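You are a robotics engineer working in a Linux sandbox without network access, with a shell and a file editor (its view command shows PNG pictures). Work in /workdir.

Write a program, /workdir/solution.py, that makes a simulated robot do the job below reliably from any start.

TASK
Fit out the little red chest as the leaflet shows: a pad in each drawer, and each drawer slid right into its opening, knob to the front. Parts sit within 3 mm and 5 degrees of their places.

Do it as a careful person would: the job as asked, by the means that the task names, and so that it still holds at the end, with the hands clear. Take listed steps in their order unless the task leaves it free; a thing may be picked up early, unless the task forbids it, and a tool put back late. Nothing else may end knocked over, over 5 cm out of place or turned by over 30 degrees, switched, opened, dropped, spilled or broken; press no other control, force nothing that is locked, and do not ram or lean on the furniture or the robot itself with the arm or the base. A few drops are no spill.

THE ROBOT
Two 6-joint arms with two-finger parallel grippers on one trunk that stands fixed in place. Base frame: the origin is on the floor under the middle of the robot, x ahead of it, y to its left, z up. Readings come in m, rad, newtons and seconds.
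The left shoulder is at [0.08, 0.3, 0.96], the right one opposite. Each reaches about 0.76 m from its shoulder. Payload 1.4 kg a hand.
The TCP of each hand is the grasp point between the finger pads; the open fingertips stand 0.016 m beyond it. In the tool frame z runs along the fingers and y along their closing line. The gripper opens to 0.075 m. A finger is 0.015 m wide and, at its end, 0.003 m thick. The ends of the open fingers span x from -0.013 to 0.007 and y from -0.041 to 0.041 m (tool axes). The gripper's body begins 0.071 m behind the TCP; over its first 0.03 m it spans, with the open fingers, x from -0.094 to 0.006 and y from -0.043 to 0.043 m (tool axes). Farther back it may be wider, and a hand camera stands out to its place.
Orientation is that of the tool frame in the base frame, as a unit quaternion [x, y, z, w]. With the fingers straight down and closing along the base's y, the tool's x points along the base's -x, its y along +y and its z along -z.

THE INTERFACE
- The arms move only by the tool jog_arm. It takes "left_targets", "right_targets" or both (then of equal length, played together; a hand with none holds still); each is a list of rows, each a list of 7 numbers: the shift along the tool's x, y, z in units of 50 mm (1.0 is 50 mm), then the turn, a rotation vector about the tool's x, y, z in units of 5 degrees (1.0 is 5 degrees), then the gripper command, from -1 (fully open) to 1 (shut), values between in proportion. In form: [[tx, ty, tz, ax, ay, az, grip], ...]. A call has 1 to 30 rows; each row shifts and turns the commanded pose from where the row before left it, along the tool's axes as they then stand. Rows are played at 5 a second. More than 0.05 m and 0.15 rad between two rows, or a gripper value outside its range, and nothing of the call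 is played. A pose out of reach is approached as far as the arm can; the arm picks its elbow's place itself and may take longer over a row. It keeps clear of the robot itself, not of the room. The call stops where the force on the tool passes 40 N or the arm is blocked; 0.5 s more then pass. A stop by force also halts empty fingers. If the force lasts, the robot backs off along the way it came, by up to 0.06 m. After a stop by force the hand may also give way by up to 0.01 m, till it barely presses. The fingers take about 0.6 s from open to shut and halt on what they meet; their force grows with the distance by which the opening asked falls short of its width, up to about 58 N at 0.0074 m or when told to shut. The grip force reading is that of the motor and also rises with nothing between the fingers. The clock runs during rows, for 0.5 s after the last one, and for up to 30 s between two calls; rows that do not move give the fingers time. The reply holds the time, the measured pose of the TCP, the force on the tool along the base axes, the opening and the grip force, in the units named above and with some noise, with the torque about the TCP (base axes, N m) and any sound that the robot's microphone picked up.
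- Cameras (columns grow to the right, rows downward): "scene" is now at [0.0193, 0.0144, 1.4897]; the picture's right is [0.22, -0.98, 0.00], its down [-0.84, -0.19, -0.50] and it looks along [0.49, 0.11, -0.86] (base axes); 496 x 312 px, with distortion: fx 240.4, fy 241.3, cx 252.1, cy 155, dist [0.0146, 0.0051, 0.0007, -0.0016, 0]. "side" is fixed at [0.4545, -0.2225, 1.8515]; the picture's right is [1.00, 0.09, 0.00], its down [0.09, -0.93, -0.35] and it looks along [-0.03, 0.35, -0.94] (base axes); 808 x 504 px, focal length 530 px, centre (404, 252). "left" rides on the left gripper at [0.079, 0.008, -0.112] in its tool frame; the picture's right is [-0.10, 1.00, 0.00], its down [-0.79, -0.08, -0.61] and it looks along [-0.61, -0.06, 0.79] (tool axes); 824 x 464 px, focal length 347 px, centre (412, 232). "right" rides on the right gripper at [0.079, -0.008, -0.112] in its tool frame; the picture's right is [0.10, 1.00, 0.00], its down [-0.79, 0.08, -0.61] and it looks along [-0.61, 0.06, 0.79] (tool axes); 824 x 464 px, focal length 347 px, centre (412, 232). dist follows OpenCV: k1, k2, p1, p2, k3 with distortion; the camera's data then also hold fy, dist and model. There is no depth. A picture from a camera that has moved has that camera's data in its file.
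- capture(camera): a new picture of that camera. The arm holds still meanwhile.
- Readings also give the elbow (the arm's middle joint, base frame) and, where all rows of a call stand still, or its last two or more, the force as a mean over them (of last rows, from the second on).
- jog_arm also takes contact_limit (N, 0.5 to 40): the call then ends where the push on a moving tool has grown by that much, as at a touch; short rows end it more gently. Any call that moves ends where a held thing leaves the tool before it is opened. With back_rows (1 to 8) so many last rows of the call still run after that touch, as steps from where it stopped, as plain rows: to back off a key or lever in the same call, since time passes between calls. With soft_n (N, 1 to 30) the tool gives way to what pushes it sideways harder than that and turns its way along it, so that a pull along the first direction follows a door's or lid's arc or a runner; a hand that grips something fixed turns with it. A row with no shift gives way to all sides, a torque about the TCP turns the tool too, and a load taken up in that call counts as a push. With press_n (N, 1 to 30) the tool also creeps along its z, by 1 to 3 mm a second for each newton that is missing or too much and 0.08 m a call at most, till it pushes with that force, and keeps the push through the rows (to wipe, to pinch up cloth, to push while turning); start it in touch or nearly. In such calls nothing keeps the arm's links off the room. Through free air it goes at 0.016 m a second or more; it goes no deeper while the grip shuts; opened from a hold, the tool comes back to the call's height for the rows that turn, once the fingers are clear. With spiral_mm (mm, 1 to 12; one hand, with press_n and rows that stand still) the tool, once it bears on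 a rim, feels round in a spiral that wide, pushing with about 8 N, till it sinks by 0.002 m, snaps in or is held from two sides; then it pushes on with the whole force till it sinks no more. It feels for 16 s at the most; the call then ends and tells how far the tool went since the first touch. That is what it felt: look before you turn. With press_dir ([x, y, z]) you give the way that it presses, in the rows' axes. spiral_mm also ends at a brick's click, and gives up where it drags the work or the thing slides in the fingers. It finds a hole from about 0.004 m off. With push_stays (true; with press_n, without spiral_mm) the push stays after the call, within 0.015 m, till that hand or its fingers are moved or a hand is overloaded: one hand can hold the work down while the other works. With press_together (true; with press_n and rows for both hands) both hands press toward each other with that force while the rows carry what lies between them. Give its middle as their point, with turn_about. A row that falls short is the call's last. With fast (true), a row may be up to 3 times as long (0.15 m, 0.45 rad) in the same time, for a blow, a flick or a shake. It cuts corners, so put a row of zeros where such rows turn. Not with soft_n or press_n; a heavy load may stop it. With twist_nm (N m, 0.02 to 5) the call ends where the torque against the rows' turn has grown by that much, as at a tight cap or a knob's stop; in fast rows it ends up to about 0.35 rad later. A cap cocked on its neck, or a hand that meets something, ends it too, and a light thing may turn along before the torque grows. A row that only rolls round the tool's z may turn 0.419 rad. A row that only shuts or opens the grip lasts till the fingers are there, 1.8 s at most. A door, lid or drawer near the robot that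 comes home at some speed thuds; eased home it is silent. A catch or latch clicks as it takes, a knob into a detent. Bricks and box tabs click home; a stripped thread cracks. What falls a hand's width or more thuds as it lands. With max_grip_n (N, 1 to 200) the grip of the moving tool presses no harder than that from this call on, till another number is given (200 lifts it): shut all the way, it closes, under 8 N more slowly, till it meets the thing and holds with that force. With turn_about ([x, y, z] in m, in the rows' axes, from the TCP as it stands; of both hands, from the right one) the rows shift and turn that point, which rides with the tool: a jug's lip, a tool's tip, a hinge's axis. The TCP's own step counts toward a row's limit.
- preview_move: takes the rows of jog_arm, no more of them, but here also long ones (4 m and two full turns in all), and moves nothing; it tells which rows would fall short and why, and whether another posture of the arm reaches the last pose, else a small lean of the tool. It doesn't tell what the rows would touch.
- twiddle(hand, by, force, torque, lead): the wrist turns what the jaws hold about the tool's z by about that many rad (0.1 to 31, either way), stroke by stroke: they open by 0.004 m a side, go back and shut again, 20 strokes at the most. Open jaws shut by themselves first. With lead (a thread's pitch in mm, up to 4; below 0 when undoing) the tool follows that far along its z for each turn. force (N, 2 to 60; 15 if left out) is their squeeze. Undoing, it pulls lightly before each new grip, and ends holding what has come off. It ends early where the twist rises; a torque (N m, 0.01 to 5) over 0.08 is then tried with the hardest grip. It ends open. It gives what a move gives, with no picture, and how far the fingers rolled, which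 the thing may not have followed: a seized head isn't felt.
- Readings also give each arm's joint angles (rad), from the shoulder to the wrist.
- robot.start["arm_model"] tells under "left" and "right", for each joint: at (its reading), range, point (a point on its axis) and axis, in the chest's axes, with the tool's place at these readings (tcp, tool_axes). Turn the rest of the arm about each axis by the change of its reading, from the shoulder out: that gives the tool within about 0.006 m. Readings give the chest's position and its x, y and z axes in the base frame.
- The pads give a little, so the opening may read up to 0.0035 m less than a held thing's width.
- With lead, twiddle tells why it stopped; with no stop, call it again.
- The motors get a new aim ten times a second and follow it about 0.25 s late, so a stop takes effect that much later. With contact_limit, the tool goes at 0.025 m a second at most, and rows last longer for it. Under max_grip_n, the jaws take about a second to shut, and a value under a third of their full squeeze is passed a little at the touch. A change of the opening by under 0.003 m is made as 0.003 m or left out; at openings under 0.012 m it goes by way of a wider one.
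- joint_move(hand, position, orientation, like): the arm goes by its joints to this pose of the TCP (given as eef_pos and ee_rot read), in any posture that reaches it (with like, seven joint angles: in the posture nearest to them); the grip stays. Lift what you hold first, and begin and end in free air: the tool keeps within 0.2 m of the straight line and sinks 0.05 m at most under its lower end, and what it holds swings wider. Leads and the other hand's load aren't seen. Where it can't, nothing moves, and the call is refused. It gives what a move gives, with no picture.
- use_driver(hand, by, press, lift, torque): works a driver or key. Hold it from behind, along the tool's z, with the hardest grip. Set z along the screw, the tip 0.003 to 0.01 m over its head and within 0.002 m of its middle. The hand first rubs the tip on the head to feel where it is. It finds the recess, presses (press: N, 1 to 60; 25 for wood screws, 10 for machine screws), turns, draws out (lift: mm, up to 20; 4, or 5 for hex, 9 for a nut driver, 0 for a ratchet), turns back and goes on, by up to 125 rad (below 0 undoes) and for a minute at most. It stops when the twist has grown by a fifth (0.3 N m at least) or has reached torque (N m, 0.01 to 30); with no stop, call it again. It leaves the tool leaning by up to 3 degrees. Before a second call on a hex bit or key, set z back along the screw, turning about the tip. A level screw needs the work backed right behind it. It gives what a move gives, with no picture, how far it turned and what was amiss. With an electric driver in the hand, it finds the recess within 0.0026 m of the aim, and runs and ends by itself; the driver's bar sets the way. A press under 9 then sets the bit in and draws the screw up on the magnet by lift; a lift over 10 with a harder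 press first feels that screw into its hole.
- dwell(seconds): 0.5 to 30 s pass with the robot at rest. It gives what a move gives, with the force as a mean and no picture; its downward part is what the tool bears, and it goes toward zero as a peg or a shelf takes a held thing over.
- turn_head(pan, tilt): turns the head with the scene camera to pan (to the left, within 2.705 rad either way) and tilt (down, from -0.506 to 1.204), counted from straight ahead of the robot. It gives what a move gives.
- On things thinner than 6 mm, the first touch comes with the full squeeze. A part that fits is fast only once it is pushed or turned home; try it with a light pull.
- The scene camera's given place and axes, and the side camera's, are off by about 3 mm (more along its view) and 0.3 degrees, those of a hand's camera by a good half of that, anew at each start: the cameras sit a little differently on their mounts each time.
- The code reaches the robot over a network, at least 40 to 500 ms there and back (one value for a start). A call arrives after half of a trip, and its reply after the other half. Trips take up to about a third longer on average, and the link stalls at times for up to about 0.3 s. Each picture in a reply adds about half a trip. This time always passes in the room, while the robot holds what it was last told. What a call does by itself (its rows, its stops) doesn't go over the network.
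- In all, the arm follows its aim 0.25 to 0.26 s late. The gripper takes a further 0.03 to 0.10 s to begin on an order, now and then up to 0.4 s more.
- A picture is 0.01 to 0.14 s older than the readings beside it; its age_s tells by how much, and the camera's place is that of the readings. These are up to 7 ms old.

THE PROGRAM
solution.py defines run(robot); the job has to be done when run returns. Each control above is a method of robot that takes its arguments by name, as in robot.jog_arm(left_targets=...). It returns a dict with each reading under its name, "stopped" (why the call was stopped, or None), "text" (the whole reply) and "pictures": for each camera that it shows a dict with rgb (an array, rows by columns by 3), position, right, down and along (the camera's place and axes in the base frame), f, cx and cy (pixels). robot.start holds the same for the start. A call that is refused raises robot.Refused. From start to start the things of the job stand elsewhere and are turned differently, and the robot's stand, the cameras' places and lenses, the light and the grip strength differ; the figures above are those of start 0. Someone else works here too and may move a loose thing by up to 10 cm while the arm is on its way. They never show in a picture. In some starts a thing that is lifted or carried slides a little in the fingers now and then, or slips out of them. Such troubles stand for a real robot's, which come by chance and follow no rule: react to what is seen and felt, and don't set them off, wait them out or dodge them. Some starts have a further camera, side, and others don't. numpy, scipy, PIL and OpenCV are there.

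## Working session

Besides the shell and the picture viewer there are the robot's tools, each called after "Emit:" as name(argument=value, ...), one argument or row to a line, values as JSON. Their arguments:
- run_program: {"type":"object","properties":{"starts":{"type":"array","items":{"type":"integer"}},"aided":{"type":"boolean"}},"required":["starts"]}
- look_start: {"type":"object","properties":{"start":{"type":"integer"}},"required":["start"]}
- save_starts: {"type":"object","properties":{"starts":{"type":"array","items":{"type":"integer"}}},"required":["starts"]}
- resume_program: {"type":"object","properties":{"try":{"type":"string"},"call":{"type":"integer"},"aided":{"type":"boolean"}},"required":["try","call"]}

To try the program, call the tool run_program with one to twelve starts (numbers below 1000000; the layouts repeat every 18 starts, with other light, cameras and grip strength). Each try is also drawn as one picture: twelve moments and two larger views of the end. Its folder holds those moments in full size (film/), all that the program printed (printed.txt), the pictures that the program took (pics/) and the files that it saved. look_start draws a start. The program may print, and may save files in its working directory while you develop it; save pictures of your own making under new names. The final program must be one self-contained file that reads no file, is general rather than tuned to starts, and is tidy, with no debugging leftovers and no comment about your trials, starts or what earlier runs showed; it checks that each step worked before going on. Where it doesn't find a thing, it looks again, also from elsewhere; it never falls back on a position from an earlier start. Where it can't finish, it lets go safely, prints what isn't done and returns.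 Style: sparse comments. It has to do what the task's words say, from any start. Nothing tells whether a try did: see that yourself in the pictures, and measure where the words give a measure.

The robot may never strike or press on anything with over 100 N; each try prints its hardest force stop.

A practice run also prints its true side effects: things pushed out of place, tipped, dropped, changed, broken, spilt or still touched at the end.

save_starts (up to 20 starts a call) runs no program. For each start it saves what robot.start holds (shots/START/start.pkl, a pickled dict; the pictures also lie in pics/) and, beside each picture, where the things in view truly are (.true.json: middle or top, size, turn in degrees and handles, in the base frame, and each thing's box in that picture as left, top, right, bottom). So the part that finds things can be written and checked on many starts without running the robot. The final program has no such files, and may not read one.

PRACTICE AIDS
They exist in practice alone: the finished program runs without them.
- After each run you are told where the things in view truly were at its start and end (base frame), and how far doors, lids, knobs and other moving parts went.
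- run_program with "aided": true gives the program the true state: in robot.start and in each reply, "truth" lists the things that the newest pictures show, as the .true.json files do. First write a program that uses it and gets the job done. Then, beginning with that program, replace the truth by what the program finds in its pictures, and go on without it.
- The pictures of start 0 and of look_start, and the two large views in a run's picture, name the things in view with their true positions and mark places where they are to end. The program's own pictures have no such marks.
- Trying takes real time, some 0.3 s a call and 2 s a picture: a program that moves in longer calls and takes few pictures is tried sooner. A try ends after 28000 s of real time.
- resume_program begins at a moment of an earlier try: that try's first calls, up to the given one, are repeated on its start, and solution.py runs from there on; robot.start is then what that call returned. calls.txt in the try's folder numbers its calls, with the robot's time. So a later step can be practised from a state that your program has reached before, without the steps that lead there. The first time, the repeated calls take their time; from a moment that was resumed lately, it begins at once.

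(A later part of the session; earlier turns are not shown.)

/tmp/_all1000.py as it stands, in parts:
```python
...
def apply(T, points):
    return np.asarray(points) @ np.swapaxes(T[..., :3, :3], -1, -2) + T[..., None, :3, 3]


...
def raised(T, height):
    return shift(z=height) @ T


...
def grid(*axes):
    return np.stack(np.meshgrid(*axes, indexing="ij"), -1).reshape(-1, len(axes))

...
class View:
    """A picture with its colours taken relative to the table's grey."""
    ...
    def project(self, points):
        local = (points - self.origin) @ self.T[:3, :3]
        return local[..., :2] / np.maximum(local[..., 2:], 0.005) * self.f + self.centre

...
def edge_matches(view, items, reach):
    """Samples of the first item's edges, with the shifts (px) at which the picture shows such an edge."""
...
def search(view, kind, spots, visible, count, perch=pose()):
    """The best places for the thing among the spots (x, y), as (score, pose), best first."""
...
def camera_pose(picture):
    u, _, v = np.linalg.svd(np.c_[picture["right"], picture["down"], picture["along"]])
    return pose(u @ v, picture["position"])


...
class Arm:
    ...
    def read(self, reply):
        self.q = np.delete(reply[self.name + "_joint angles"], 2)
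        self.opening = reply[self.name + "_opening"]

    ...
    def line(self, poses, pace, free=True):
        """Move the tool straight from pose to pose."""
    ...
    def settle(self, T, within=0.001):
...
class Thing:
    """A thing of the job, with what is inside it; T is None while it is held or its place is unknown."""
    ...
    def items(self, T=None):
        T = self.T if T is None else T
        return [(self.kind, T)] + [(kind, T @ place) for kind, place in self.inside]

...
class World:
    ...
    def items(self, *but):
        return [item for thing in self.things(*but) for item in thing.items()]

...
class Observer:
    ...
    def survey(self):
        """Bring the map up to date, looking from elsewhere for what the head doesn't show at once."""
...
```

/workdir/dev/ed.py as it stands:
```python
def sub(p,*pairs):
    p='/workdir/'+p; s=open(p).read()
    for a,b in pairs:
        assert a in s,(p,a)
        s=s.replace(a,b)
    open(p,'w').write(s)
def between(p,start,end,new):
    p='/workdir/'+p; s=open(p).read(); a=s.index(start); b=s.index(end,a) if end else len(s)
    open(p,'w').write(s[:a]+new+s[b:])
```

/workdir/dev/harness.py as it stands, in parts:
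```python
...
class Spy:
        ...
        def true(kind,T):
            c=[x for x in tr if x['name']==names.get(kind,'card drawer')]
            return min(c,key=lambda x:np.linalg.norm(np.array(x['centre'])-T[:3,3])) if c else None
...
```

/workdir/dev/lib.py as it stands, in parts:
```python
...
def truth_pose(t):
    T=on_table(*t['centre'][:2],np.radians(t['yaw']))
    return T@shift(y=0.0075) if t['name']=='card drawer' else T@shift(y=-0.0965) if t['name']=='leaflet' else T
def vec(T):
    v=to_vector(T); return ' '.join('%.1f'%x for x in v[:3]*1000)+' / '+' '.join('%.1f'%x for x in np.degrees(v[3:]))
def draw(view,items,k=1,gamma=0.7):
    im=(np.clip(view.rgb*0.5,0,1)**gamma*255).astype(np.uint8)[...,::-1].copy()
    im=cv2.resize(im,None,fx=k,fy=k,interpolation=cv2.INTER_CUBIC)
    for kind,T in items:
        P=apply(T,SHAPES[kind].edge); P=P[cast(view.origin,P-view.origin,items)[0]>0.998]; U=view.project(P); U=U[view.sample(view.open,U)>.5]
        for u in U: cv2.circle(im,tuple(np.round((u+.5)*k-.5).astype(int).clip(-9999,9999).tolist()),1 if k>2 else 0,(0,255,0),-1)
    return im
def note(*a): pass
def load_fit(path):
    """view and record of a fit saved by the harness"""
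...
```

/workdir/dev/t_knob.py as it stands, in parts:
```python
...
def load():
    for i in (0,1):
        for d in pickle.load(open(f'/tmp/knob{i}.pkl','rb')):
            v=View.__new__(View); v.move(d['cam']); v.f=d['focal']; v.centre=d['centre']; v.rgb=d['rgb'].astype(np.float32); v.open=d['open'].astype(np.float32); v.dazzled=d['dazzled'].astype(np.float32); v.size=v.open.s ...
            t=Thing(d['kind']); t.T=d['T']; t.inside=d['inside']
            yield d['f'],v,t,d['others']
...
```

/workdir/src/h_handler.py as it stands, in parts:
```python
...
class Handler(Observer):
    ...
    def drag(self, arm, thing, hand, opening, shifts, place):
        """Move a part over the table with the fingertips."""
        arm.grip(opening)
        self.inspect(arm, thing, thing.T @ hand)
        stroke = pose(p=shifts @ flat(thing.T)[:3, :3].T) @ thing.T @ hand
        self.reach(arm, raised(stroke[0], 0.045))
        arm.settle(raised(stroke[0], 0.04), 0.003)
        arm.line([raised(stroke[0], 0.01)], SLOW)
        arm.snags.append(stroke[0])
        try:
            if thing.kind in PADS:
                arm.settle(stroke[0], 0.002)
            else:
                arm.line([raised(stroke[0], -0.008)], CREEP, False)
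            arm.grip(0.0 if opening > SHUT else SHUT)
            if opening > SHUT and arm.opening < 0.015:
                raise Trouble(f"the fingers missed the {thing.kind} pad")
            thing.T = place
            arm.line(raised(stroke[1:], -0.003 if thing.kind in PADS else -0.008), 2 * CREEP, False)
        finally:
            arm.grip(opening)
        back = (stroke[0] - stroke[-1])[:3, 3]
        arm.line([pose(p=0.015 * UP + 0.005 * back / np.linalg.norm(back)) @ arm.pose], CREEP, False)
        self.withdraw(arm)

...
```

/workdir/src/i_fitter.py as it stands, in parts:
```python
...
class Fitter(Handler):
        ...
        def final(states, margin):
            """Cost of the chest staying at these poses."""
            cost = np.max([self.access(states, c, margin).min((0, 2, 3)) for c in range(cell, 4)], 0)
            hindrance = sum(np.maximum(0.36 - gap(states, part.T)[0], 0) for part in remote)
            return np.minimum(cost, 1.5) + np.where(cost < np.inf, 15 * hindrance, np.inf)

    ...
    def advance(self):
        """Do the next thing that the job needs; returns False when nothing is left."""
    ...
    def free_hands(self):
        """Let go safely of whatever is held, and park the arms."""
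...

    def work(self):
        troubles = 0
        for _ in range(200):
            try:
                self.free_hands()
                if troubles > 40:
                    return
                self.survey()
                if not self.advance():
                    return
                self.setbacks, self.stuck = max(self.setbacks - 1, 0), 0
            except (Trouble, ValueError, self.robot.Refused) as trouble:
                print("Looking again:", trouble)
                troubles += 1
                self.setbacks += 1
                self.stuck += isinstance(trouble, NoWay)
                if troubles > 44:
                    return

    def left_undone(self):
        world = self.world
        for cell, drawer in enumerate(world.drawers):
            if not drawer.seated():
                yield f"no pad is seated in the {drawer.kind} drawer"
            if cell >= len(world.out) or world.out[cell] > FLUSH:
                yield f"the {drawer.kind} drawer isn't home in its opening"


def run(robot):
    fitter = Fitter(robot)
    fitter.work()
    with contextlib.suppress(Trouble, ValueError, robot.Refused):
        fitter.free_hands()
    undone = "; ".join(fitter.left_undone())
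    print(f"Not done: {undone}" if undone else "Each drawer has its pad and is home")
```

```bash
cd /workdir; for f in runs/0{28,29,30,31,36}*/log.txt; do grep -B5 "fell short" $f | grep -E "drag|push|play|pick|put|slide|poke" | cut -c1-120 | sed "s|^|$(echo $f | cut -d/ -f2) |"; done; echo; grep -h "drag .* \(teal\|yellow\|pink\|purple\)" runs/0{28,29,30,31,36}*/log.txt | wc -l; for f in runs/0{28,29,30,31,36}*/log.txt; do grep -A3 "drag .* \(teal\|yellow\|pink\|purple\)" $f | grep -B3 "play" | grep -E "drag|play" | cut -c1-120| sed "s|^|$(echo $f | cut -d/ -f2) |"; done | head -50
```

```text
031_start270  151 drag left purple (230,268,-83)>(305,276,-83)  lean 0.2
031_start270       play 162 30 lag [67.  4. -6.] at [258. 286. 760.] q3 2.37
031_start270       play 163 2 lag [67.  4. -6.] at [259. 286. 760.] q3 2.37
031_start270    !! drag the left arm was stopped: it fell short
036_start270  121 drag left purple (230,268,-85)>(304,274,-85)  lean 0.2
036_start270       play 137 30 lag [72.  4. -6.] at [254. 287. 759.] q3 2.37
036_start270       play 138 2 lag [71.  4. -6.] at [255. 287. 759.] q3 2.37
036_start270    !! drag the left arm was stopped: it fell short

74
028_start210   37 drag right teal (210,-135,-135)>(288,-319,-135)  lean 0.4
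028_start210       play 50 72 lag [ 13. -13.  -7.] at [ 277. -342.  761.] q3 2.24
028_start210       play 51 2 lag [ 13. -12.  -7.] at [ 278. -342.  760.] q3 2.24
028_start210   82 drag left purple (653,214,-162)>(619,148,-162)  lean 0.6
028_start210       play 94 10 lag [ -7.   1. -17.] at [662. 218. 760.] q3 1.33
028_start210       play 95 2 lag [ -7.   1. -17.] at [662. 218. 760.] q3 1.33
028_start220   12 drag right teal (189,-166,-144)>(263,-178,-144)  lean 0.5
028_start220       play 23 30 lag [ 15.   0. -11.] at [ 275. -209.  764.] q3 1.79
028_start220       play 24 2 lag [ 15.   1. -11.] at [ 275. -210.  764.] q3 1.79
029_start234  119 drag left purple (223,269,-84)>(311,316,-84)  lean 0.2
029_start234       play 131 39 lag [17. 10. -5.] at [311. 314. 759.] q3 2.18
029_start234       play 132 2 lag [17. 10. -5.] at [311. 314. 759.] q3 2.18
029_start238   12 drag right teal (198,-161,-144)>(272,-173,-144)  lean 0.6
029_start238       play 22 33 lag [ 17.  -2. -14.] at [ 273. -187.  766.] q3 1.80
029_start238       play 23 2 lag [ 17.  -2. -14.] at [ 273. -187.  766.] q3 1.80
029_start239    !! drag the purple part has moved
029_start239  158 drag left purple (653,137,-4)>(577,71,-4)  lean 0.6
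029_start239       play 169 10 lag [ -5.   0. -17.] at [668. 127. 764.] q3 0.97
029_start239       play 170 2 lag [ -5.   0. -17.] at [668. 127. 764.] q3 0.97
029_start242   49 drag right pink (272,-279,-88)>(402,-275,-88)  lean 0.4
029_start242       play 60 48 lag [22.  5. -4.] at [ 400. -282.  757.] q3 1.94
029_start242       play 61 2 lag [22.  5. -4.] at [ 400. -282.  757.] q3 1.94
029_start246   14 drag right teal (207,-140,-137)>(257,-141,-137)  lean 0.4
029_start246       play 24 24 lag [ 19.   4. -12.] at [ 249. -154.  765.] q3 2.01
029_start246       play 25 2 lag [ 16.   4. -12.] at [ 252. -154.  766.] q3 2.00
029_start246   56 drag left purple (649,215,-162)>(614,148,-162)  lean 0.6
029_start246       play 64 10 lag [ -7.  -1. -17.] at [660. 220. 763.] q3 1.32
029_start246       play 65 2 lag [ -7.  -0. -17.] at [660. 219. 763.] q3 1.32
029_start246  294 drag right yellow (547,20,-173)>(520,-76,-173)  lean 0.5
029_start246       play 303 10 lag [ -4.  -6. -20.] at [557.  14. 765.] q3 1.16
029_start246       play 304 2 lag [ -4.  -6. -20.] at [557.  14. 765.] q3 1.16
030_start252  114 drag left purple (226,269,-85)>(314,315,-85)  lean 0.2
030_start252       play 126 42 lag [24. 13. -7.] at [310. 309. 761.] q3 2.17
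030_start252       play 127 2 lag [24. 13. -7.] at [310. 309. 761.] q3 2.17
030_start256   12 drag right teal (199,-173,-143)>(273,-183,-143)  lean 0.4
030_start256       play 22 30 lag [18. -2. -9.] at [ 278. -191.  762.] q3 2.02
030_start256       play 23 2 lag [18. -2. -9.] at [ 278. -191.  762.] q3 2.02
030_start264   61 drag left purple (644,208,18)>(578,243,18)  lean 0.6
030_start264       play 71 2 lag [ -8.  -1. -17.] at [664. 214. 766.] q3 1.30
030_start264   81 drag left purple (615,225,6)>(584,186,6)  lean 0.5
030_start264       play 91 10 lag [ -9.   1. -17.] at [629. 231. 763.] q3 1.42
030_start264       play 92 2 lag [ -9.   1. -17.] at [629. 231. 763.] q3 1.42
030_start264  101 drag left purple (601,200,2)>(565,235,2)  lean 0.6
030_start264       play 108 10 lag [ -6.   2. -19.] at [616. 208. 764.] q3 1.38
030_start264       play 109 2 lag [ -6.   2. -19.] at [616. 208. 763.] q3 1.38
031_start270  151 drag left purple (230,268,-83)>(305,276,-83)  lean 0.2
031_start270       play 162 30 lag [67.  4. -6.] at [258. 286. 760.] q3 2.37
031_start270       play 163 2 lag [67.  4. -6.] at [259. 286. 760.] q3 2.37
031_start282   14 drag right teal (200,-131,-137)>(275,-133,-137)  lean 0.6
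031_start282       play 26 33 lag [ 13.   0. -15.] at [ 277. -154.  765.] q3 1.65
```

```bash
cd /workdir/dev; python - <<'E'
from lib import *
view,d=load_fit('/workdir/runs/036_start295/f0156_teal.pkl')
print(d['opening'],[ (t['name'],t['centre'],t['yaw'],t['tilt']) for t in d['truth'] if abs(t['centre'][1]+0.32)<0.05 and t['centre'][0]<0.4])
th=Thing('teal'); th.inside=d['inside']
ims=[]
for s in (0,0.2,-0.2):
    start=d['start'] if s==0 else None
print(vec(inv(d['tool'])@d['start']),vec(inv(d['tool'])@d['result'][0]),d['result'][1])
held=inv(ry(-0.2))@inv(d['tool'])@d['start']
for s in (0,0.2,-0.2):
    T,sup,_=fit(view,th,d['tool']@ry(s)@held,d['others'],SLIPPED); print(s,sup,len(edge_matches(view,th.items(T)+d['others'],3)[0]),vec(T))
    ims.append(draw(view,th.items(T)))
cv2.imwrite('a.png',np.vstack(ims[:2]))
E
```

```text
0.0549 [('card drawer', [0.335, -0.303, 0.774], -156.0, 14), ('brooch pad', [0.338, -0.31, 0.771], -156.0, 14)]
-21.6 -1.3 38.1 / 109.5 -109.6 -31.2 -14.2 -1.2 32.3 / 108.1 -108.2 -33.2 0.24279977313896267
0 0.19249488156280417 172 337.9 -318.9 767.3 / -0.9 4.0 -157.0
0.2 0.7913018975068717 32 337.0 -316.5 760.9 / -3.3 15.7 -156.3
-0.2 0.2396116088046819 158 335.1 -314.5 777.7 / 2.1 -11.7 -156.6
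```

View /workdir/dev/a.png

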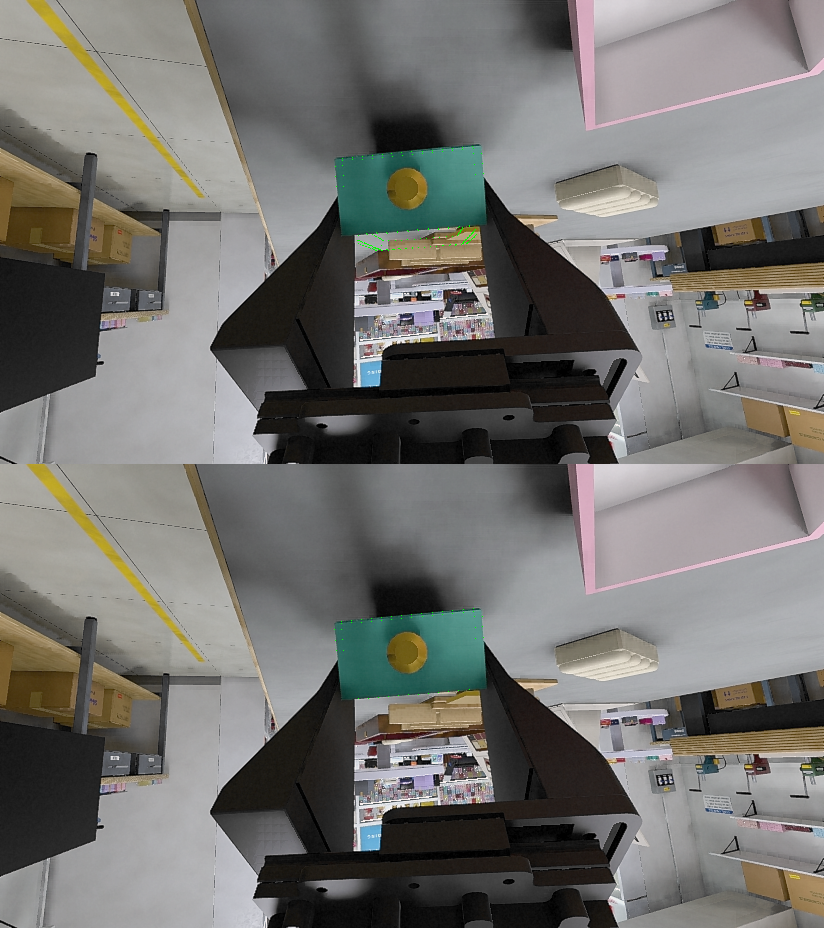

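```bash
cd /workdir/dev; cat > /tmp/e.py <<'E'
from ed import *
sub('src/h_handler.py',
("""        arm.snags.append(stroke[0])
        try:
            if thing.kind in PADS:
                arm.settle(stroke[0], 0.002)
            else:
                arm.line([raised(stroke[0], -0.008)], CREEP, False)
""","""        arm.snags.append(stroke[0])
        # Fingertips that bear on a drawer's floor dig in when they are led away from the shoulder.
        outward = np.diff(np.linalg.norm(stroke[[0, -1], :3, 3] - arm.base, axis=1))[0] > 0.01
        sink = 0.003 if thing.kind in PADS or outward else 0.008
        try:
            if thing.kind in PADS:
                arm.settle(stroke[0], 0.002)
            else:
                arm.line([raised(stroke[0], -sink)], CREEP, False)
"""),
("arm.line(raised(stroke[1:], -0.003 if thing.kind in PADS else -0.008), 2 * CREEP, False)","arm.line(raised(stroke[1:], -sink), 2 * CREEP, False)"))
E
python - < /tmp/e.py; ls ../shots | tr '\n' ' '; ls ../shots/3 ../shots/3/pics; cat > /tmp/t.py <<'E'
import sys; sys.path.insert(0,'/workdir/dev')
from lib import *
import json
tiles=[]
for n in range(18):
    best=None
    for f in glob.glob(f'/workdir/runs/00[67]_start{n}/shot*.pkl'):
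        d=pickle.load(open(f,'rb'))
        if 'pic' not in d: continue
        L=[t for t in json.load(open(glob.glob(f'/workdir/shots/{n}/pics/*scene.true.json')[0])) if t['name']=='leaflet'] if 0 else None
        pic=d['pic']; L=[t for t in d.get('truth') or [] if t['name']=='leaflet']
        if not L: continue
        B=truth_pose(L[0])@rx(np.pi/2-LEAFLET_LEAN)
        v=View(pic,camera_pose(pic),[],(0.45,0))
        g=grid(np.linspace(0.293,0,147),np.linspace(-0.21,0.21,210)); P=apply(B,np.c_[g[:,1],g[:,0],0*g[:,0]])
        U=v.project(P).reshape(147,210,2).astype(np.float32)
        ins=((U>0)&(U<pic['rgb'].shape[1::-1])).all(2).mean()
        area=cv2.contourArea(np.array([U[0,0],U[0,-1],U[-1,-1],U[-1,0]]))*(ins>0.97)
        if best is None or area>best[0]: best=(area,cv2.remap(pic['rgb'][...,::-1].copy(),U[...,0],U[...,1],cv2.INTER_CUBIC))
    tiles.append(cv2.resize(best[1],None,fx=1.3,fy=1.3) if best else np.zeros((191,273,3),np.uint8))
cv2.imwrite('/workdir/dev/a.png',np.vstack([np.hstack(tiles[i:i+6]) for i in (0,6,12)]))
E
python /tmp/t.py
```

```text
0 1 10 11 12 13 14 15 16 17 2 3 4 5 6 7 8 9 ../shots/3:
pics
start.pkl

../shots/3/pics:
000_left.json
000_left.png
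000_left.true.json
000_right.json
000_right.png
000_right.true.json
000_scene.json
000_scene.png
000_scene.true.json
000_side.json
000_side.png
000_side.true.json
```

View /workdir/dev/a.png

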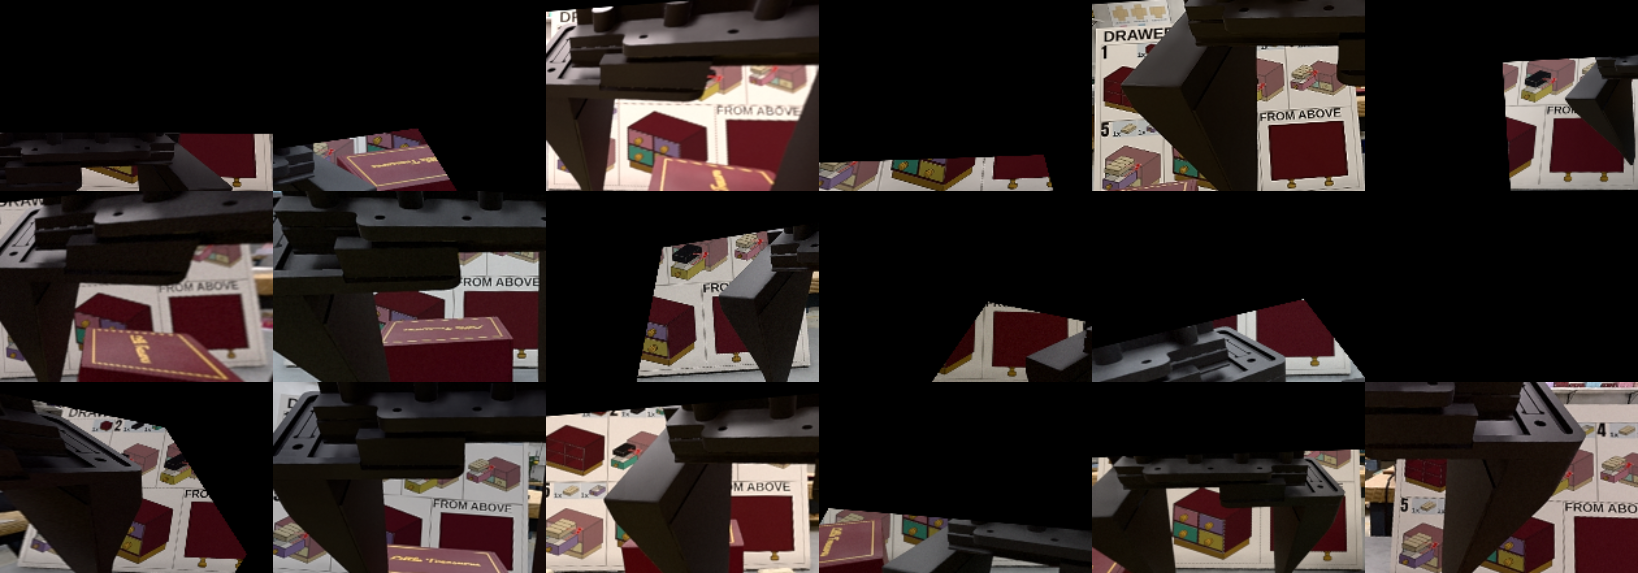

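```bash
cd /workdir/dev; sed -i "s|shot\*.pkl|shot01.pkl|; s|\*(ins>0.97)||" /tmp/t.py; python /tmp/t.py; cat ../src/c_view.py | sed -n '1,113p;210,400p'
```

```text
# ---------------------------------------------------------------- pictures

# One finger, with y counted outward from its inner face, and the gripper's body (tool frame).
FINGER = np.array([[3, 0, 16], [-9, 0, 16], [3, 2, 16], [-9, 2, 16], [-23, 0, 1], [-54, 0, -43],
                   [-60, 0, -67], [3, 25, -50], [3, 26, -67], [4, 0, -67], [-50, 25, -60]]) / 1000
BODY = grid((-0.094, 0.004), (-0.045, 0.045), (-0.0605, -0.1))
BEAM = grid((-0.05, 0.157), (-0.412, 0.412), (0.8, 0.89))


class View:
    """A picture with its colours taken relative to the table's grey."""

    def __init__(self, picture, camera, solids, spot, grey=np.full(3, 140.0)):
        self.move(camera)
        self.f = np.array([picture["f"], picture.get("fy", picture["f"])])
        self.centre = np.array([picture["cx"], picture["cy"]]) - 0.5
        rgb = np.asarray(picture["rgb"])[..., :3].astype(np.float32)
        if picture.get("dist") is not None:
            K = np.array([[self.f[0], 0, self.centre[0]], [0, self.f[1], self.centre[1]], [0, 0, 1]])
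            rgb = cv2.undistort(rgb, K, np.asarray(picture["dist"], float))
        self.size = rgb.shape[:2]
        self.open = self.beside(solids, 2)
        self.grey = self.table_grey(rgb, spot, np.log(grey * np.sqrt(140 / grey.mean())))
        self.rgb = rgb / self.grey
        # A camera's black level tints the darkest tones by a few counts.
        tint = self.rgb - (light := self.rgb.mean(2, keepdims=True))
        counts = np.linalg.norm(tint, axis=2, keepdims=True) * self.grey.mean()
        self.rgb -= tint * ramp(light, 0.6, 0.4) * 5 / np.maximum(counts, 5)
        # Overexposure clips red first, which would turn cream greenish.
        red, green, blue = np.moveaxis(self.rgb, 2, 0)
        red += ramp(rgb[..., 0], 246, 252) * np.maximum(green + 0.4 * (green - blue) - red, 0)
        self.dazzled, self.maps = ramp(rgb.max(2), 246, 253), {}

    def move(self, camera):
        self.T, self.origin = camera, camera[:3, 3]

    def beside(self, solids, margin=0):
        """Mask of the pixels that none of these convex solids covers."""
        hidden = np.zeros(self.size, np.uint8)
        for points in solids:
            outline = np.round(np.clip(self.project(points), -9999, 9999)).astype(np.int32)
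            cv2.fillConvexPoly(hidden, cv2.convexHull(outline), 1)
        return 1 - cv2.dilate(hidden, np.ones((2 * margin + 1,) * 2, np.uint8)).astype(np.float32)

    def project(self, points):
        local = (points - self.origin) @ self.T[:3, :3]
        return local[..., :2] / np.maximum(local[..., 2:], 0.005) * self.f + self.centre

    def rays(self, pixels):
        xy = (pixels - self.centre) / self.f
        return np.concatenate([xy, np.ones_like(xy[..., :1])], -1) @ self.T[:3, :3].T

    @staticmethod
    def sample(image, pixels):
        count = pixels.size // 2
        rows = np.zeros((count // 1000 + 1, 1000, 2), np.float32)
        rows.reshape(-1, 2)[:count] = np.clip(pixels.reshape(-1, 2), -9, 9999)
        values = cv2.remap(image, rows, None, cv2.INTER_LINEAR)
        return values.reshape((-1,) + image.shape[2:])[:count].reshape(pixels.shape[:-1] + image.shape[2:])

    def table_grey(self, rgb, spot, usual):
        steps = np.linspace(-0.16, 0.16, 40)
        pixels = self.project(grid(steps + spot[0], steps + spot[1], [TABLE]))
        logs = np.log(self.sample(rgb, pixels)[self.sample(self.open, pixels) > 0.99] + 1)
        middle = usual
        for width in (0.13, 0.1, 0.08, 0.08):
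            off = logs - middle
            light = off.sum(1) / 3
            weight = np.exp(-(light / 0.35) ** 2 - ((off - light[:, None]) ** 2).sum(1) / width ** 2)
            middle = (weight @ logs + 15 * usual) / (weight.sum() + 15)
        return np.exp(middle).astype(np.float32)

    def likeness(self, colour):
        if colour not in self.maps:
            self.maps[colour] = likeness(cv2.GaussianBlur(self.rgb, (0, 0), 0.6), colour)
        return self.maps[colour]

    def telling(self, colour):
        """The pixels' weights as evidence: overexposed ones don't speak against a light colour."""
        return self.open * (1 - (colour != "black") * self.dazzled * (1 - self.likeness(colour)))


def ramp(value, zero, one):
    return np.clip((value - zero) / (one - zero), 0, 1)


def likeness(rgb, colour):
    """How much each pixel looks like that colour, from 0 to 1."""
    light = rgb.mean(-1)
    tint = (rgb - light[..., None]) / (light[..., None] + 0.15)
    strength = np.linalg.norm(tint, axis=-1)
    if colour == "table":
        return ramp(light, 0.35, 0.55) * ramp(light, 1.45, 1.2) * ramp(strength, 0.075, 0.04)
    if colour == "black":
        return ramp(light, 0.62, 0.42) * ramp(strength, 0.25, 0.12)
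    if colour == "lining":
        return ramp(light, 1.0, 1.3) * ramp(strength, 0.16, 0.07)
    hue = np.mean(COLOURS[colour], 0).astype(np.float32)
    hue -= hue.mean()
    along = tint @ (hue / np.linalg.norm(hue))
    pure = along - 1.3 * np.sqrt(np.maximum(strength ** 2 - along ** 2, 0))
    if colour == "cream":
        return ramp(pure, 0.02, 0.07) * ramp(along, 0.36, 0.26) * ramp(light, 0.5, 1.0)
    full = {"red": 0.3, "gold": 0.4, "yellow": 0.19, "purple": 0.08}.get(colour, 0.14)
    return ramp(pure, 0.15 * full, full)


def tones(rgb):
    light = rgb.mean(-1, keepdims=True) + 0.15
    return np.log(light[..., 0]), (rgb + 0.15 - light) / light


# ---------------------------------------------------------------- searching a picture

LEAFLET_LEAN = 0.44
LEAFLET_SIZE = (0.42, 0.293)


def box_probes(half, low, high):
    """Points on a box's sides, and just outside its outline, each with the way it must face."""
    sides, outside = [], []
    for axis, s in itertools.product((0, 1), (-1, 1)):
        normal = s * np.eye(3)[axis]
        for t in np.linspace(-0.8, 0.8, 5):
            foot = normal * half[axis] + t * half[1 - axis] * np.eye(3)[1 - axis]
            sides += [np.r_[foot + UP * (low + (high - low) * h), normal] for h in (0.25, 0.75)]
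            outside += [np.r_[foot + 0.006 * normal, normal],
                        np.r_[foot + 0.006 * normal + UP * high, -normal]]
    return np.array(sides), np.array(outside)


def upward(points):
    return np.hstack([points, np.tile(UP, (len(points), 1))])


def probes(kind):
    """Groups of (colour, weight, points) that tell whether a thing stands at a place."""
    if kind == "leaflet":
        def board(u, v):
            return upward(apply(rx(np.pi / 2 - LEAFLET_LEAN), grid(u, v, [0.0])))
        red = np.vstack([board(np.linspace(0.09, 0.17, 4), np.linspace(0.04, 0.085, 3)),
                         board(np.linspace(-0.185, -0.135, 3), np.linspace(0.155, 0.195, 3))])
        white = np.vstack([board(np.linspace(-0.2, 0.2, 12), [0.008]), board([-0.11, 0.06, 0.2], [0.04, 0.08]),
                           board(np.linspace(0.08, 0.2, 4), [0.27])])
        return [("red", 0.5, red), ("red", -0.5, white), ("lining", 0.5, white),
                ("lining", -0.5, upward(grid(np.linspace(-0.2, 0.2, 12), [-0.012], [0.0])))]
    shape = SHAPES[kind]
    (w, d), h = shape.half, shape.height
    sides, outside = box_probes(shape.half, 0.016 * (kind == "chest"), h)
    top = upward(grid(np.linspace(-w, w, 4) * 0.8, np.linspace(-d, d, 6) * 0.85, [h]))
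    sides = np.vstack([sides, top * (1, 1, 0, 1, 1, -1)])
    if kind in DRAWERS:
        rim = upward(np.vstack([grid((0.0015 - w, w - 0.0015), np.linspace(-d, d, 8) * 0.9, [h]),
                                grid(np.linspace(-w, w, 5) * 0.9, (0.0015 - d, d - 0.0015), [h])]))
        inner = top * (0.7, 0.8, 1, 1, 1, 1)
        return [(kind, 1.0, np.vstack([rim, sides])), (kind, -0.6, inner), (kind, -0.5, outside),
                ("table", 0.15, outside), ("lining", 0.2, inner)]
    colour = "red" if kind == "chest" else kind
    return [(colour, 0.75, np.vstack([top, sides])), (colour, -0.6, outside), ("table", 0.35, outside)]


PROBES = {kind: probes(kind) for kind in ("chest", "leaflet", *DRAWERS, *PADS)}


def rate(view, kind, places, visible, perch=pose()):
    """How well the picture shows the thing at each place (x, y, yaw), lifted and tilted by perch."""
    c, s = np.cos(places[:, 2:]), np.sin(places[:, 2:])
    total = np.zeros(len(places))
    for colour, weight, probe in PROBES[kind]:
        (x, y, z), (nx, ny, nz) = apply(perch, probe[:, :3]).T, perch[:3, :3] @ probe[:, 3:].T
        points = np.stack([c * x - s * y + places[:, :1], s * x + c * y + places[:, 1:2], z + TABLE + 0 * c], -1)
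        sight = view.origin - points
        facing = (c * nx - s * ny) * sight[..., 0] + (s * nx + c * ny) * sight[..., 1] + nz * sight[..., 2]
        facing = np.clip(3 * facing / np.linalg.norm(sight, axis=-1), 0, 1)
        pixels = view.project(points)
        seen = facing * view.sample(visible, pixels)
        count = np.maximum(seen.sum(1), (0.55 if weight > 0 else 0.2) * facing.sum(1) + 1e-6)
        total += weight * (seen * view.sample(view.likeness(colour), pixels)).sum(1) / count
    return total


def search(view, kind, spots, visible, count, perch=pose()):
    """The best places for the thing among the spots (x, y), as (score, pose), best first."""
    shown = view.likeness(PROBES[kind][0][0]) * visible
    if kind == "leaflet":
        yaws = np.arange(0, 2 * np.pi, 0.15)
    else:
        top = grid(*[np.linspace(-0.6, 0.6, 7) * SHAPES[kind].half.max()] * 2, [SHAPES[kind].height + perch[2, 3]])
        around = np.c_[spots, np.full(len(spots), TABLE)][:, None] + top
        spots = spots[view.sample(shown, view.project(around)).mean(1) > (0.04 if kind in DRAWERS else 0.2)]
        yaws = np.arange(0, np.pi, np.pi / 10)
    if not len(spots):
        return []
    places = np.array([(x, y, yaw) for x, y in spots for yaw in yaws])
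    scores = np.concatenate([rate(view, kind, part, visible, perch)
                             for part in np.array_split(places, len(places) // 2000 + 1)])
    found = []
    steps = grid(*[(-1, 0, 1)] * 3) * (1, 1, 4 if kind == "leaflet" else 20)
    while len(found) < count and scores.max() > 0.25:
        best = places[scores.argmax()]
        scores[(np.linalg.norm(places[:, :2] - best[:2], axis=1) < 0.03)
               & (abs(np.sin(places[:, 2] - best[2])) < 0.7)] = 0
        for size in (0.005, 0.005, 0.003, 0.002, 0.001):
            rated = rate(view, kind, best + size * steps, visible, perch)
            best = best + size * steps[rated.argmax()]
        found.append((rated.max(), on_table(*best) @ perch))
    return sorted(found, key=lambda f: -f[0])


def knob_lead(view, drawer, T, others):
    """How much more the picture speaks for the knob at the front of a drawer at T than at its back."""
    def evidence(T):
        points = apply(T, grid((-0.003, 0, 0.003), (-0.0585, -0.0555), (0.0125, 0.0155, 0.0185)))
        pixels = view.project(points)
        seen = cast(view.origin, points - view.origin, drawer.items(turned(T)) + others)[0] > 1
        red, green, blue = view.sample(view.rgb, pixels).T
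        # Brass is more orange than the yellow drawer.
        hue = (red - green) / np.maximum(red - blue, 0.001)
        brass = ramp(hue, 0.16, 0.22) * ramp(hue, 0.55, 0.42) * ramp((red - blue) / (red + 0.05), 0.2, 0.5)
        return np.mean(seen * view.sample(view.open, pixels) * (brass - 0.3))

    return evidence(T) - evidence(turned(T))


def lodgings():
    """Poses of a pad in a drawer's frame: seated, then caught on the rim at an end or a side."""
    found = [shift(z=0.003)]
    for quarter in range(4):
        wall, half = ((0.042, 0.0415), (0.025, 0.0245))[quarter % 2]
        tilt, over = grid(np.linspace(0, 0.8, 9), np.linspace(0.002, half, 6)).T
        over, tilt = (a[(2 * half - over) * np.sin(tilt) < 0.03] for a in (over, tilt))
        turn = rz(quarter * np.pi / 2)
        found += list(turn @ shift(0, wall, 0.03) @ rx(tilt) @ shift(y=over - half) @ inv(turn))
    return np.array(found)


LODGINGS = lodgings()
SEATED = LODGINGS[0]


def lodging(view, drawer, kind, others):
    """How a pad of that kind lies in the drawer, by its outline in the picture; None if there is none."""
    spots = grid(np.arange(-0.06, 0.06, 0.002), np.arange(-0.09, 0.09, 0.002), [0.03])
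    rays = apply(drawer.T, spots) - view.origin
    pixels = view.project(rays + view.origin)
    walls = cast(view.origin, rays, [(drawer.kind, drawer.T)])[0]
    images = view.likeness(kind), view.likeness(drawer.kind), view.telling(kind), view.open
    pad, rim, telling, seen = (view.sample(image, pixels) for image in images)
    alone = view.sample(view.beside([corners(*item, 0.006) for item in others]), pixels)
    covered = [(abs(spots[:, :2]) < (0.0245, 0.0415)).all(1)]
    covered += [cast(view.origin, rays, [(kind, T)])[0] < walls for T in drawer.T @ LODGINGS[1:]]
    evidence = telling * (pad - 0.45) * np.where(walls < np.inf, 1, alone)
    evidence -= 3 * seen * rim * (walls < np.inf) * ~covered[0]
    scores = np.array(covered) @ evidence / (covered[0] @ seen + 1)
    note('    lodging %.2f' % scores[0], scores[1:].argmax() + 1, '%.2f' % scores[1:].max(), 'seen %.2f' % (covered[0] @ seen / covered[0].sum()))
    scores[0] += 0.04
    return LODGINGS[scores.argmax()] if scores.max() > -0.07 else None


def overlap(view, items):
    """How well the first item's colour fills its outline in the picture, and keeps within it."""
    kind, T = items[0]
    pixels = view.project(corners(kind, T, 0.006)).clip(0, view.size[::-1])
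    pixels = grid(*np.linspace(pixels.min(0), pixels.max(0), 36).T)
    colour = PROBES[kind][0][0]
    drawn = likeness(cast(view.origin, view.rays(pixels), items)[1], colour) > 0.5
    shown, seen = (view.sample(image, pixels) for image in (view.likeness(colour), view.telling(colour)))
    return np.minimum(drawn, shown) @ seen / (np.maximum(drawn, shown) @ seen + 20)


def undisturbed(view, earlier, thing):
    """Whether the thing was sighted at its place, and that place looks as it did in the earlier picture."""
    if earlier is None or thing.sighted is None or apart(thing.sighted, thing.T, 0.015, 0.15):
        return False
    points = apply(thing.T, SHAPES[thing.kind].edge)
    now, before = (picture.sample(picture.rgb, picture.project(points)) for picture in (view, earlier))
    return np.std(now - before) < 0.06


def locate_fallen(view, thing, visible, others):
    """The pose of a part round its last place, where it may lie on its side, on another thing or against it."""
    (w, d), spots = SHAPES[thing.kind].half, thing.last[:2, 3] + grid(*[np.linspace(-0.096, 0.096, 17)] * 2)
    perches = [shift(z=height) for height in (0, 0.027, 0.091)]
    perches += [shift(z=d * np.sin(abs(tilt))) @ rx(tilt) for tilt in (-0.75, -0.5, -0.25, 0.25, 0.5, 0.75)]
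    perches += [shift(z=w * np.sin(abs(tilt))) @ ry(tilt) for tilt in (-1.57, -1.1, -0.7, 0.7, 1.1, 1.57)]
    starts = [T for perch in perches for _, T in search(view, thing.kind, spots, visible, 2, perch)]
    best, found = 0.95, None
    for start in starts + [thing.last] * askew(thing.last):
        T, support, _ = fit(view, thing, facing(start, thing.last), others, TILTED if askew(start) else ROUGH)
        if support > 0.4 and (score := support + overlap(view, thing.items(T) + others) - 0.08 * askew(T)) > best:
            best, found = score, T
    return found
```

View /workdir/dev/a.png

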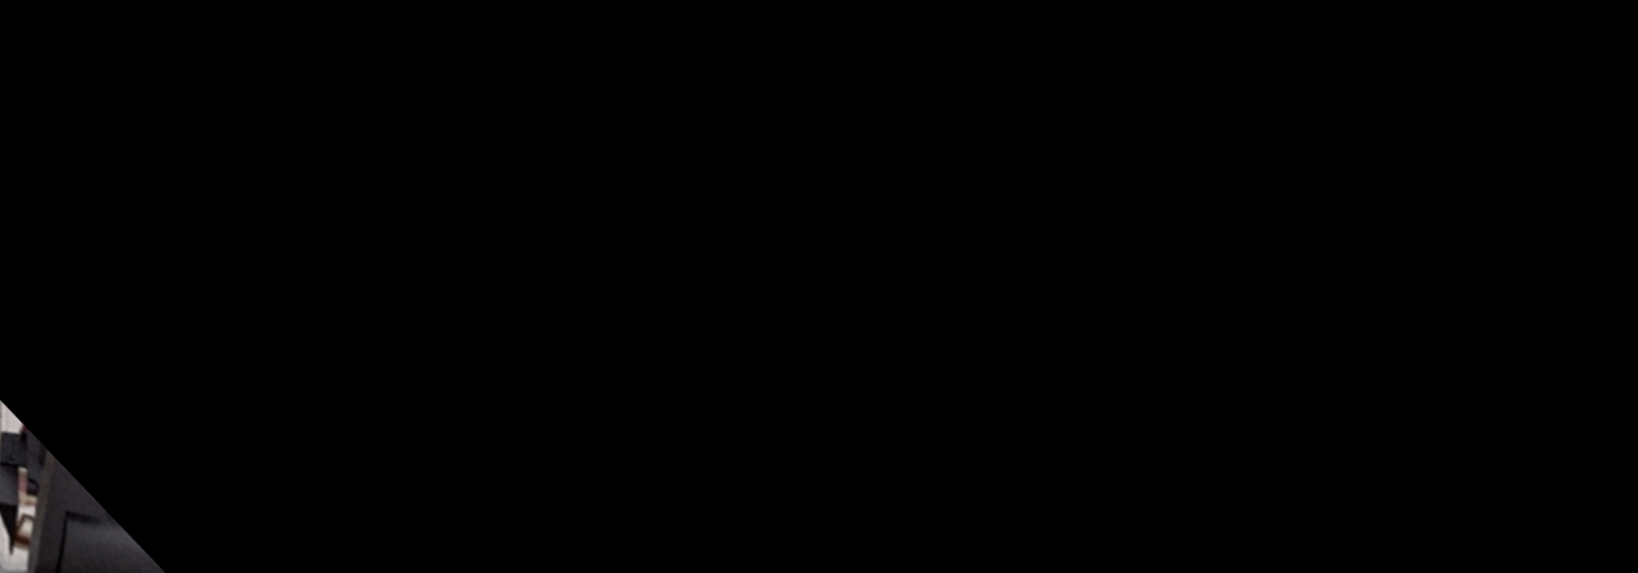

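```bash
cd /workdir/dev; cat > /tmp/t.py <<'E'
import sys; sys.path.insert(0,'/workdir/dev')
from lib import *
tiles=[]
for n in range(18):
    pic=pickle.load(open(glob.glob(f'/workdir/runs/00[67]_start{n}/shot01.pkl')[0],'rb'))['pic']
    v=View(pic,camera_pose(pic),[BEAM],(0.45,0))
    L=search(v,'leaflet',grid(np.arange(0.4,1.0,0.025),np.arange(-0.6,0.6,0.025)),v.open,2)[0][1]
    g=grid(np.linspace(0.293,0,191),np.linspace(-0.21,0.21,273)); P=apply(L@rx(np.pi/2-LEAFLET_LEAN),np.c_[g[:,1],g[:,0],0*g[:,0]])
    U=v.project(P).reshape(191,273,2).astype(np.float32)
    tiles.append((cv2.remap(v.rgb[...,::-1].copy(),U[...,0],U[...,1],cv2.INTER_CUBIC)*160).clip(0,255).astype(np.uint8))
cv2.imwrite('/workdir/dev/a.png',np.vstack([np.hstack(tiles[i:i+6]) for i in (0,6,12)]))
E
python /tmp/t.py
```

```text
(no output)
```

View /workdir/dev/a.png

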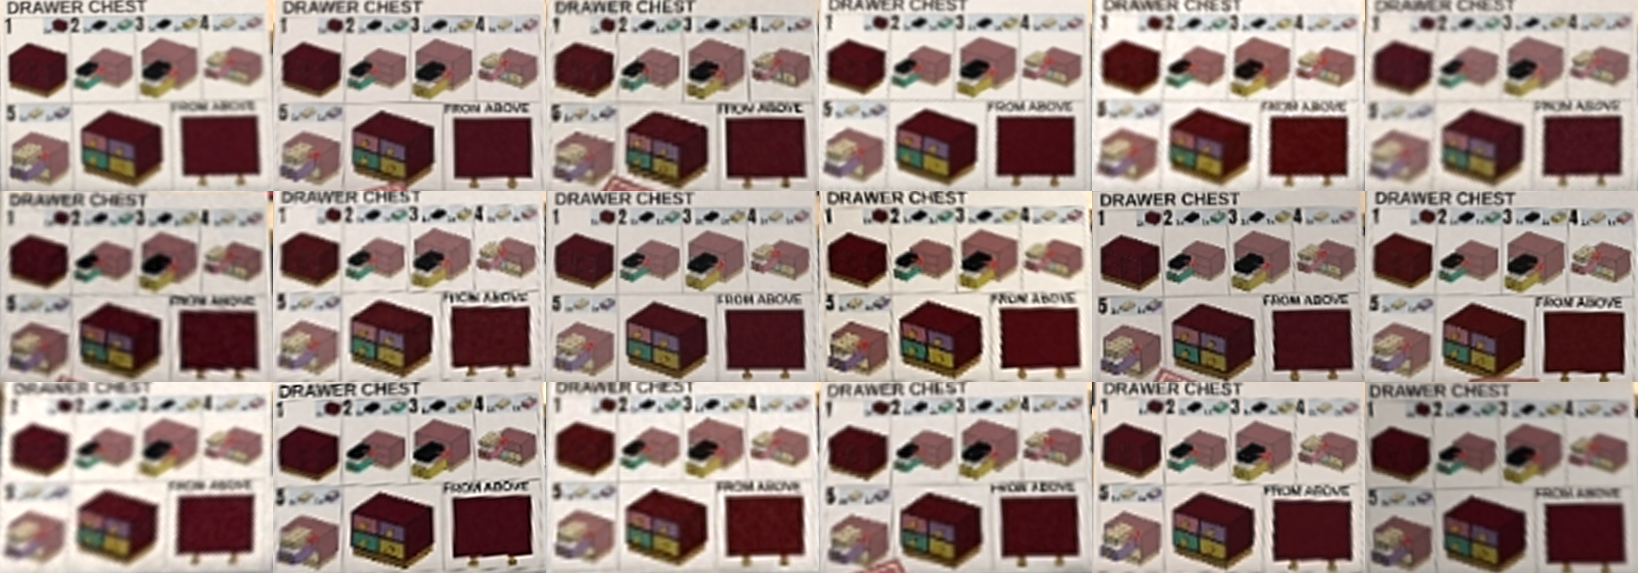

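```bash
cd /workdir/dev; cat > /tmp/e.py <<'E'
from ed import *
between('src/i_fitter.py','    def work(self):','    def left_undone(','''    def work(self):
        """Go on till the job is done or seems hopeless; end with the hands empty and parked."""
        troubles = 0
        for _ in range(200):
            try:
                self.free_hands()
                self.survey()
                if not self.advance():
                    break
                self.setbacks, self.stuck = max(self.setbacks - 1, 0), 0
            except Exception as trouble:
                print("Looking again:", trouble)
                troubles += 1
                self.setbacks += 1
                self.stuck += isinstance(trouble, NoWay)
                if troubles > 40:
                    break
        for _ in range(4):
            try:
                return self.free_hands()
            except Exception as trouble:
                print("Couldn't free the hands:", trouble)
                self.setbacks += 1

''')
sub('src/i_fitter.py',("""    with contextlib.suppress(Trouble, ValueError, robot.Refused):
        fitter.free_hands()
""",""))
E
python - < /tmp/e.py; cat > build.sh <<'E'
cd /workdir; cat src/[a-z]_*.py | grep -v "note(" > /tmp/final.py
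python - <<'P'
import ast,re,collections
s=open('/tmp/final.py').read(); t=ast.parse(s)
for i,l in enumerate(s.split('\n'),1):
    if len(l)>120 or l!=l.rstrip(): print('long',i,len(l),l.strip()[:60])
words=collections.Counter(re.findall(r'\w+',s))
for n in ast.walk(t):
    names=[n.name] if isinstance(n,(ast.FunctionDef,ast.ClassDef)) else [n.id] if isinstance(n,ast.Name) else [n.attr] if isinstance(n,ast.Attribute) and isinstance(n.ctx,ast.Store) else [a.name for a in n.names] if isinstance(n,(ast.Import,ast.ImportFrom)) else []
    for x in names:
        if words[x]==1 and (not isinstance(n,ast.Name) or isinstance(n.ctx,ast.Store)): print('once',x,n.lineno)
for f in ast.walk(t):
    if isinstance(f,ast.FunctionDef):
        st={n.id for n in ast.walk(f) if isinstance(n,ast.Name) and isinstance(n.ctx,ast.Store)}|{a.arg for a in f.args.args}
        ld={n.id for n in ast.walk(f) if isinstance(n,ast.Name) and not isinstance(n.ctx,ast.Store)}|{n.target.id for n in ast.walk(f) if isinstance(n,ast.AugAssign) and isinstance(n.target,ast.Name)}
        for x in st-ld-{'_','self'}: print('unused',f.name,x)
for m in re.finditer(r'\n(\n*)(# -----|def |class )',s):
    if len(m.group(1)) not in (2,) and not s[:m.start()].split('\n')[-1].startswith(('# ---','@')): print('blank lines',len(m.group(1)),s.count('\n',0,m.end())+1)
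print(len(s.split('\n')),'lines')
P
E
bash build.sh; grep -n "^ *#" /tmp/final.py | grep -v -- "-----"
```

```text
long 1217 123 CROSS = np.vstack([grid([0], [FRONT], np.linspace(0.025, 0.0
long 1836 122 """Rows of drags: the place it leads to, what it sweeps, han
long 1843 122 awkward += 8 * abs(hands[:, 1, 3] + 0.016 * hands[:, 1, 2]) 
long 2027 122 price += 15 * max(min(np.hypot(*(after[stroke, :3, 3] - arm.
once numpy 12
once wrap 94
once run 2182
once __missing__ 184
once CELL_HEIGHT 124
unused __init__ box
unused balls wrist
unused inspect cost
unused find_front cost
unused install world
unused install a
unused set_down world
blank lines 1 111
blank lines 1 222
blank lines 3 1208
2187 lines
113:# Colours of top and side faces, relative to the grey of the table top.
121:# The leaflet's order: lower left, lower right, upper left, upper right.
224:# One finger, with y counted outward from its inner face, and the gripper's body (tool frame).
246:        # A camera's black level tints the darkest tones by a few counts.
250:        # Overexposure clips red first, which would turn cream greenish.
534:        # Brass is more orange than the yellow drawer.
1599:        # Fingertips that bear on a drawer's floor dig in when they are led away from the shoulder.
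1838:        # A part that already touches another may slide along it.
```

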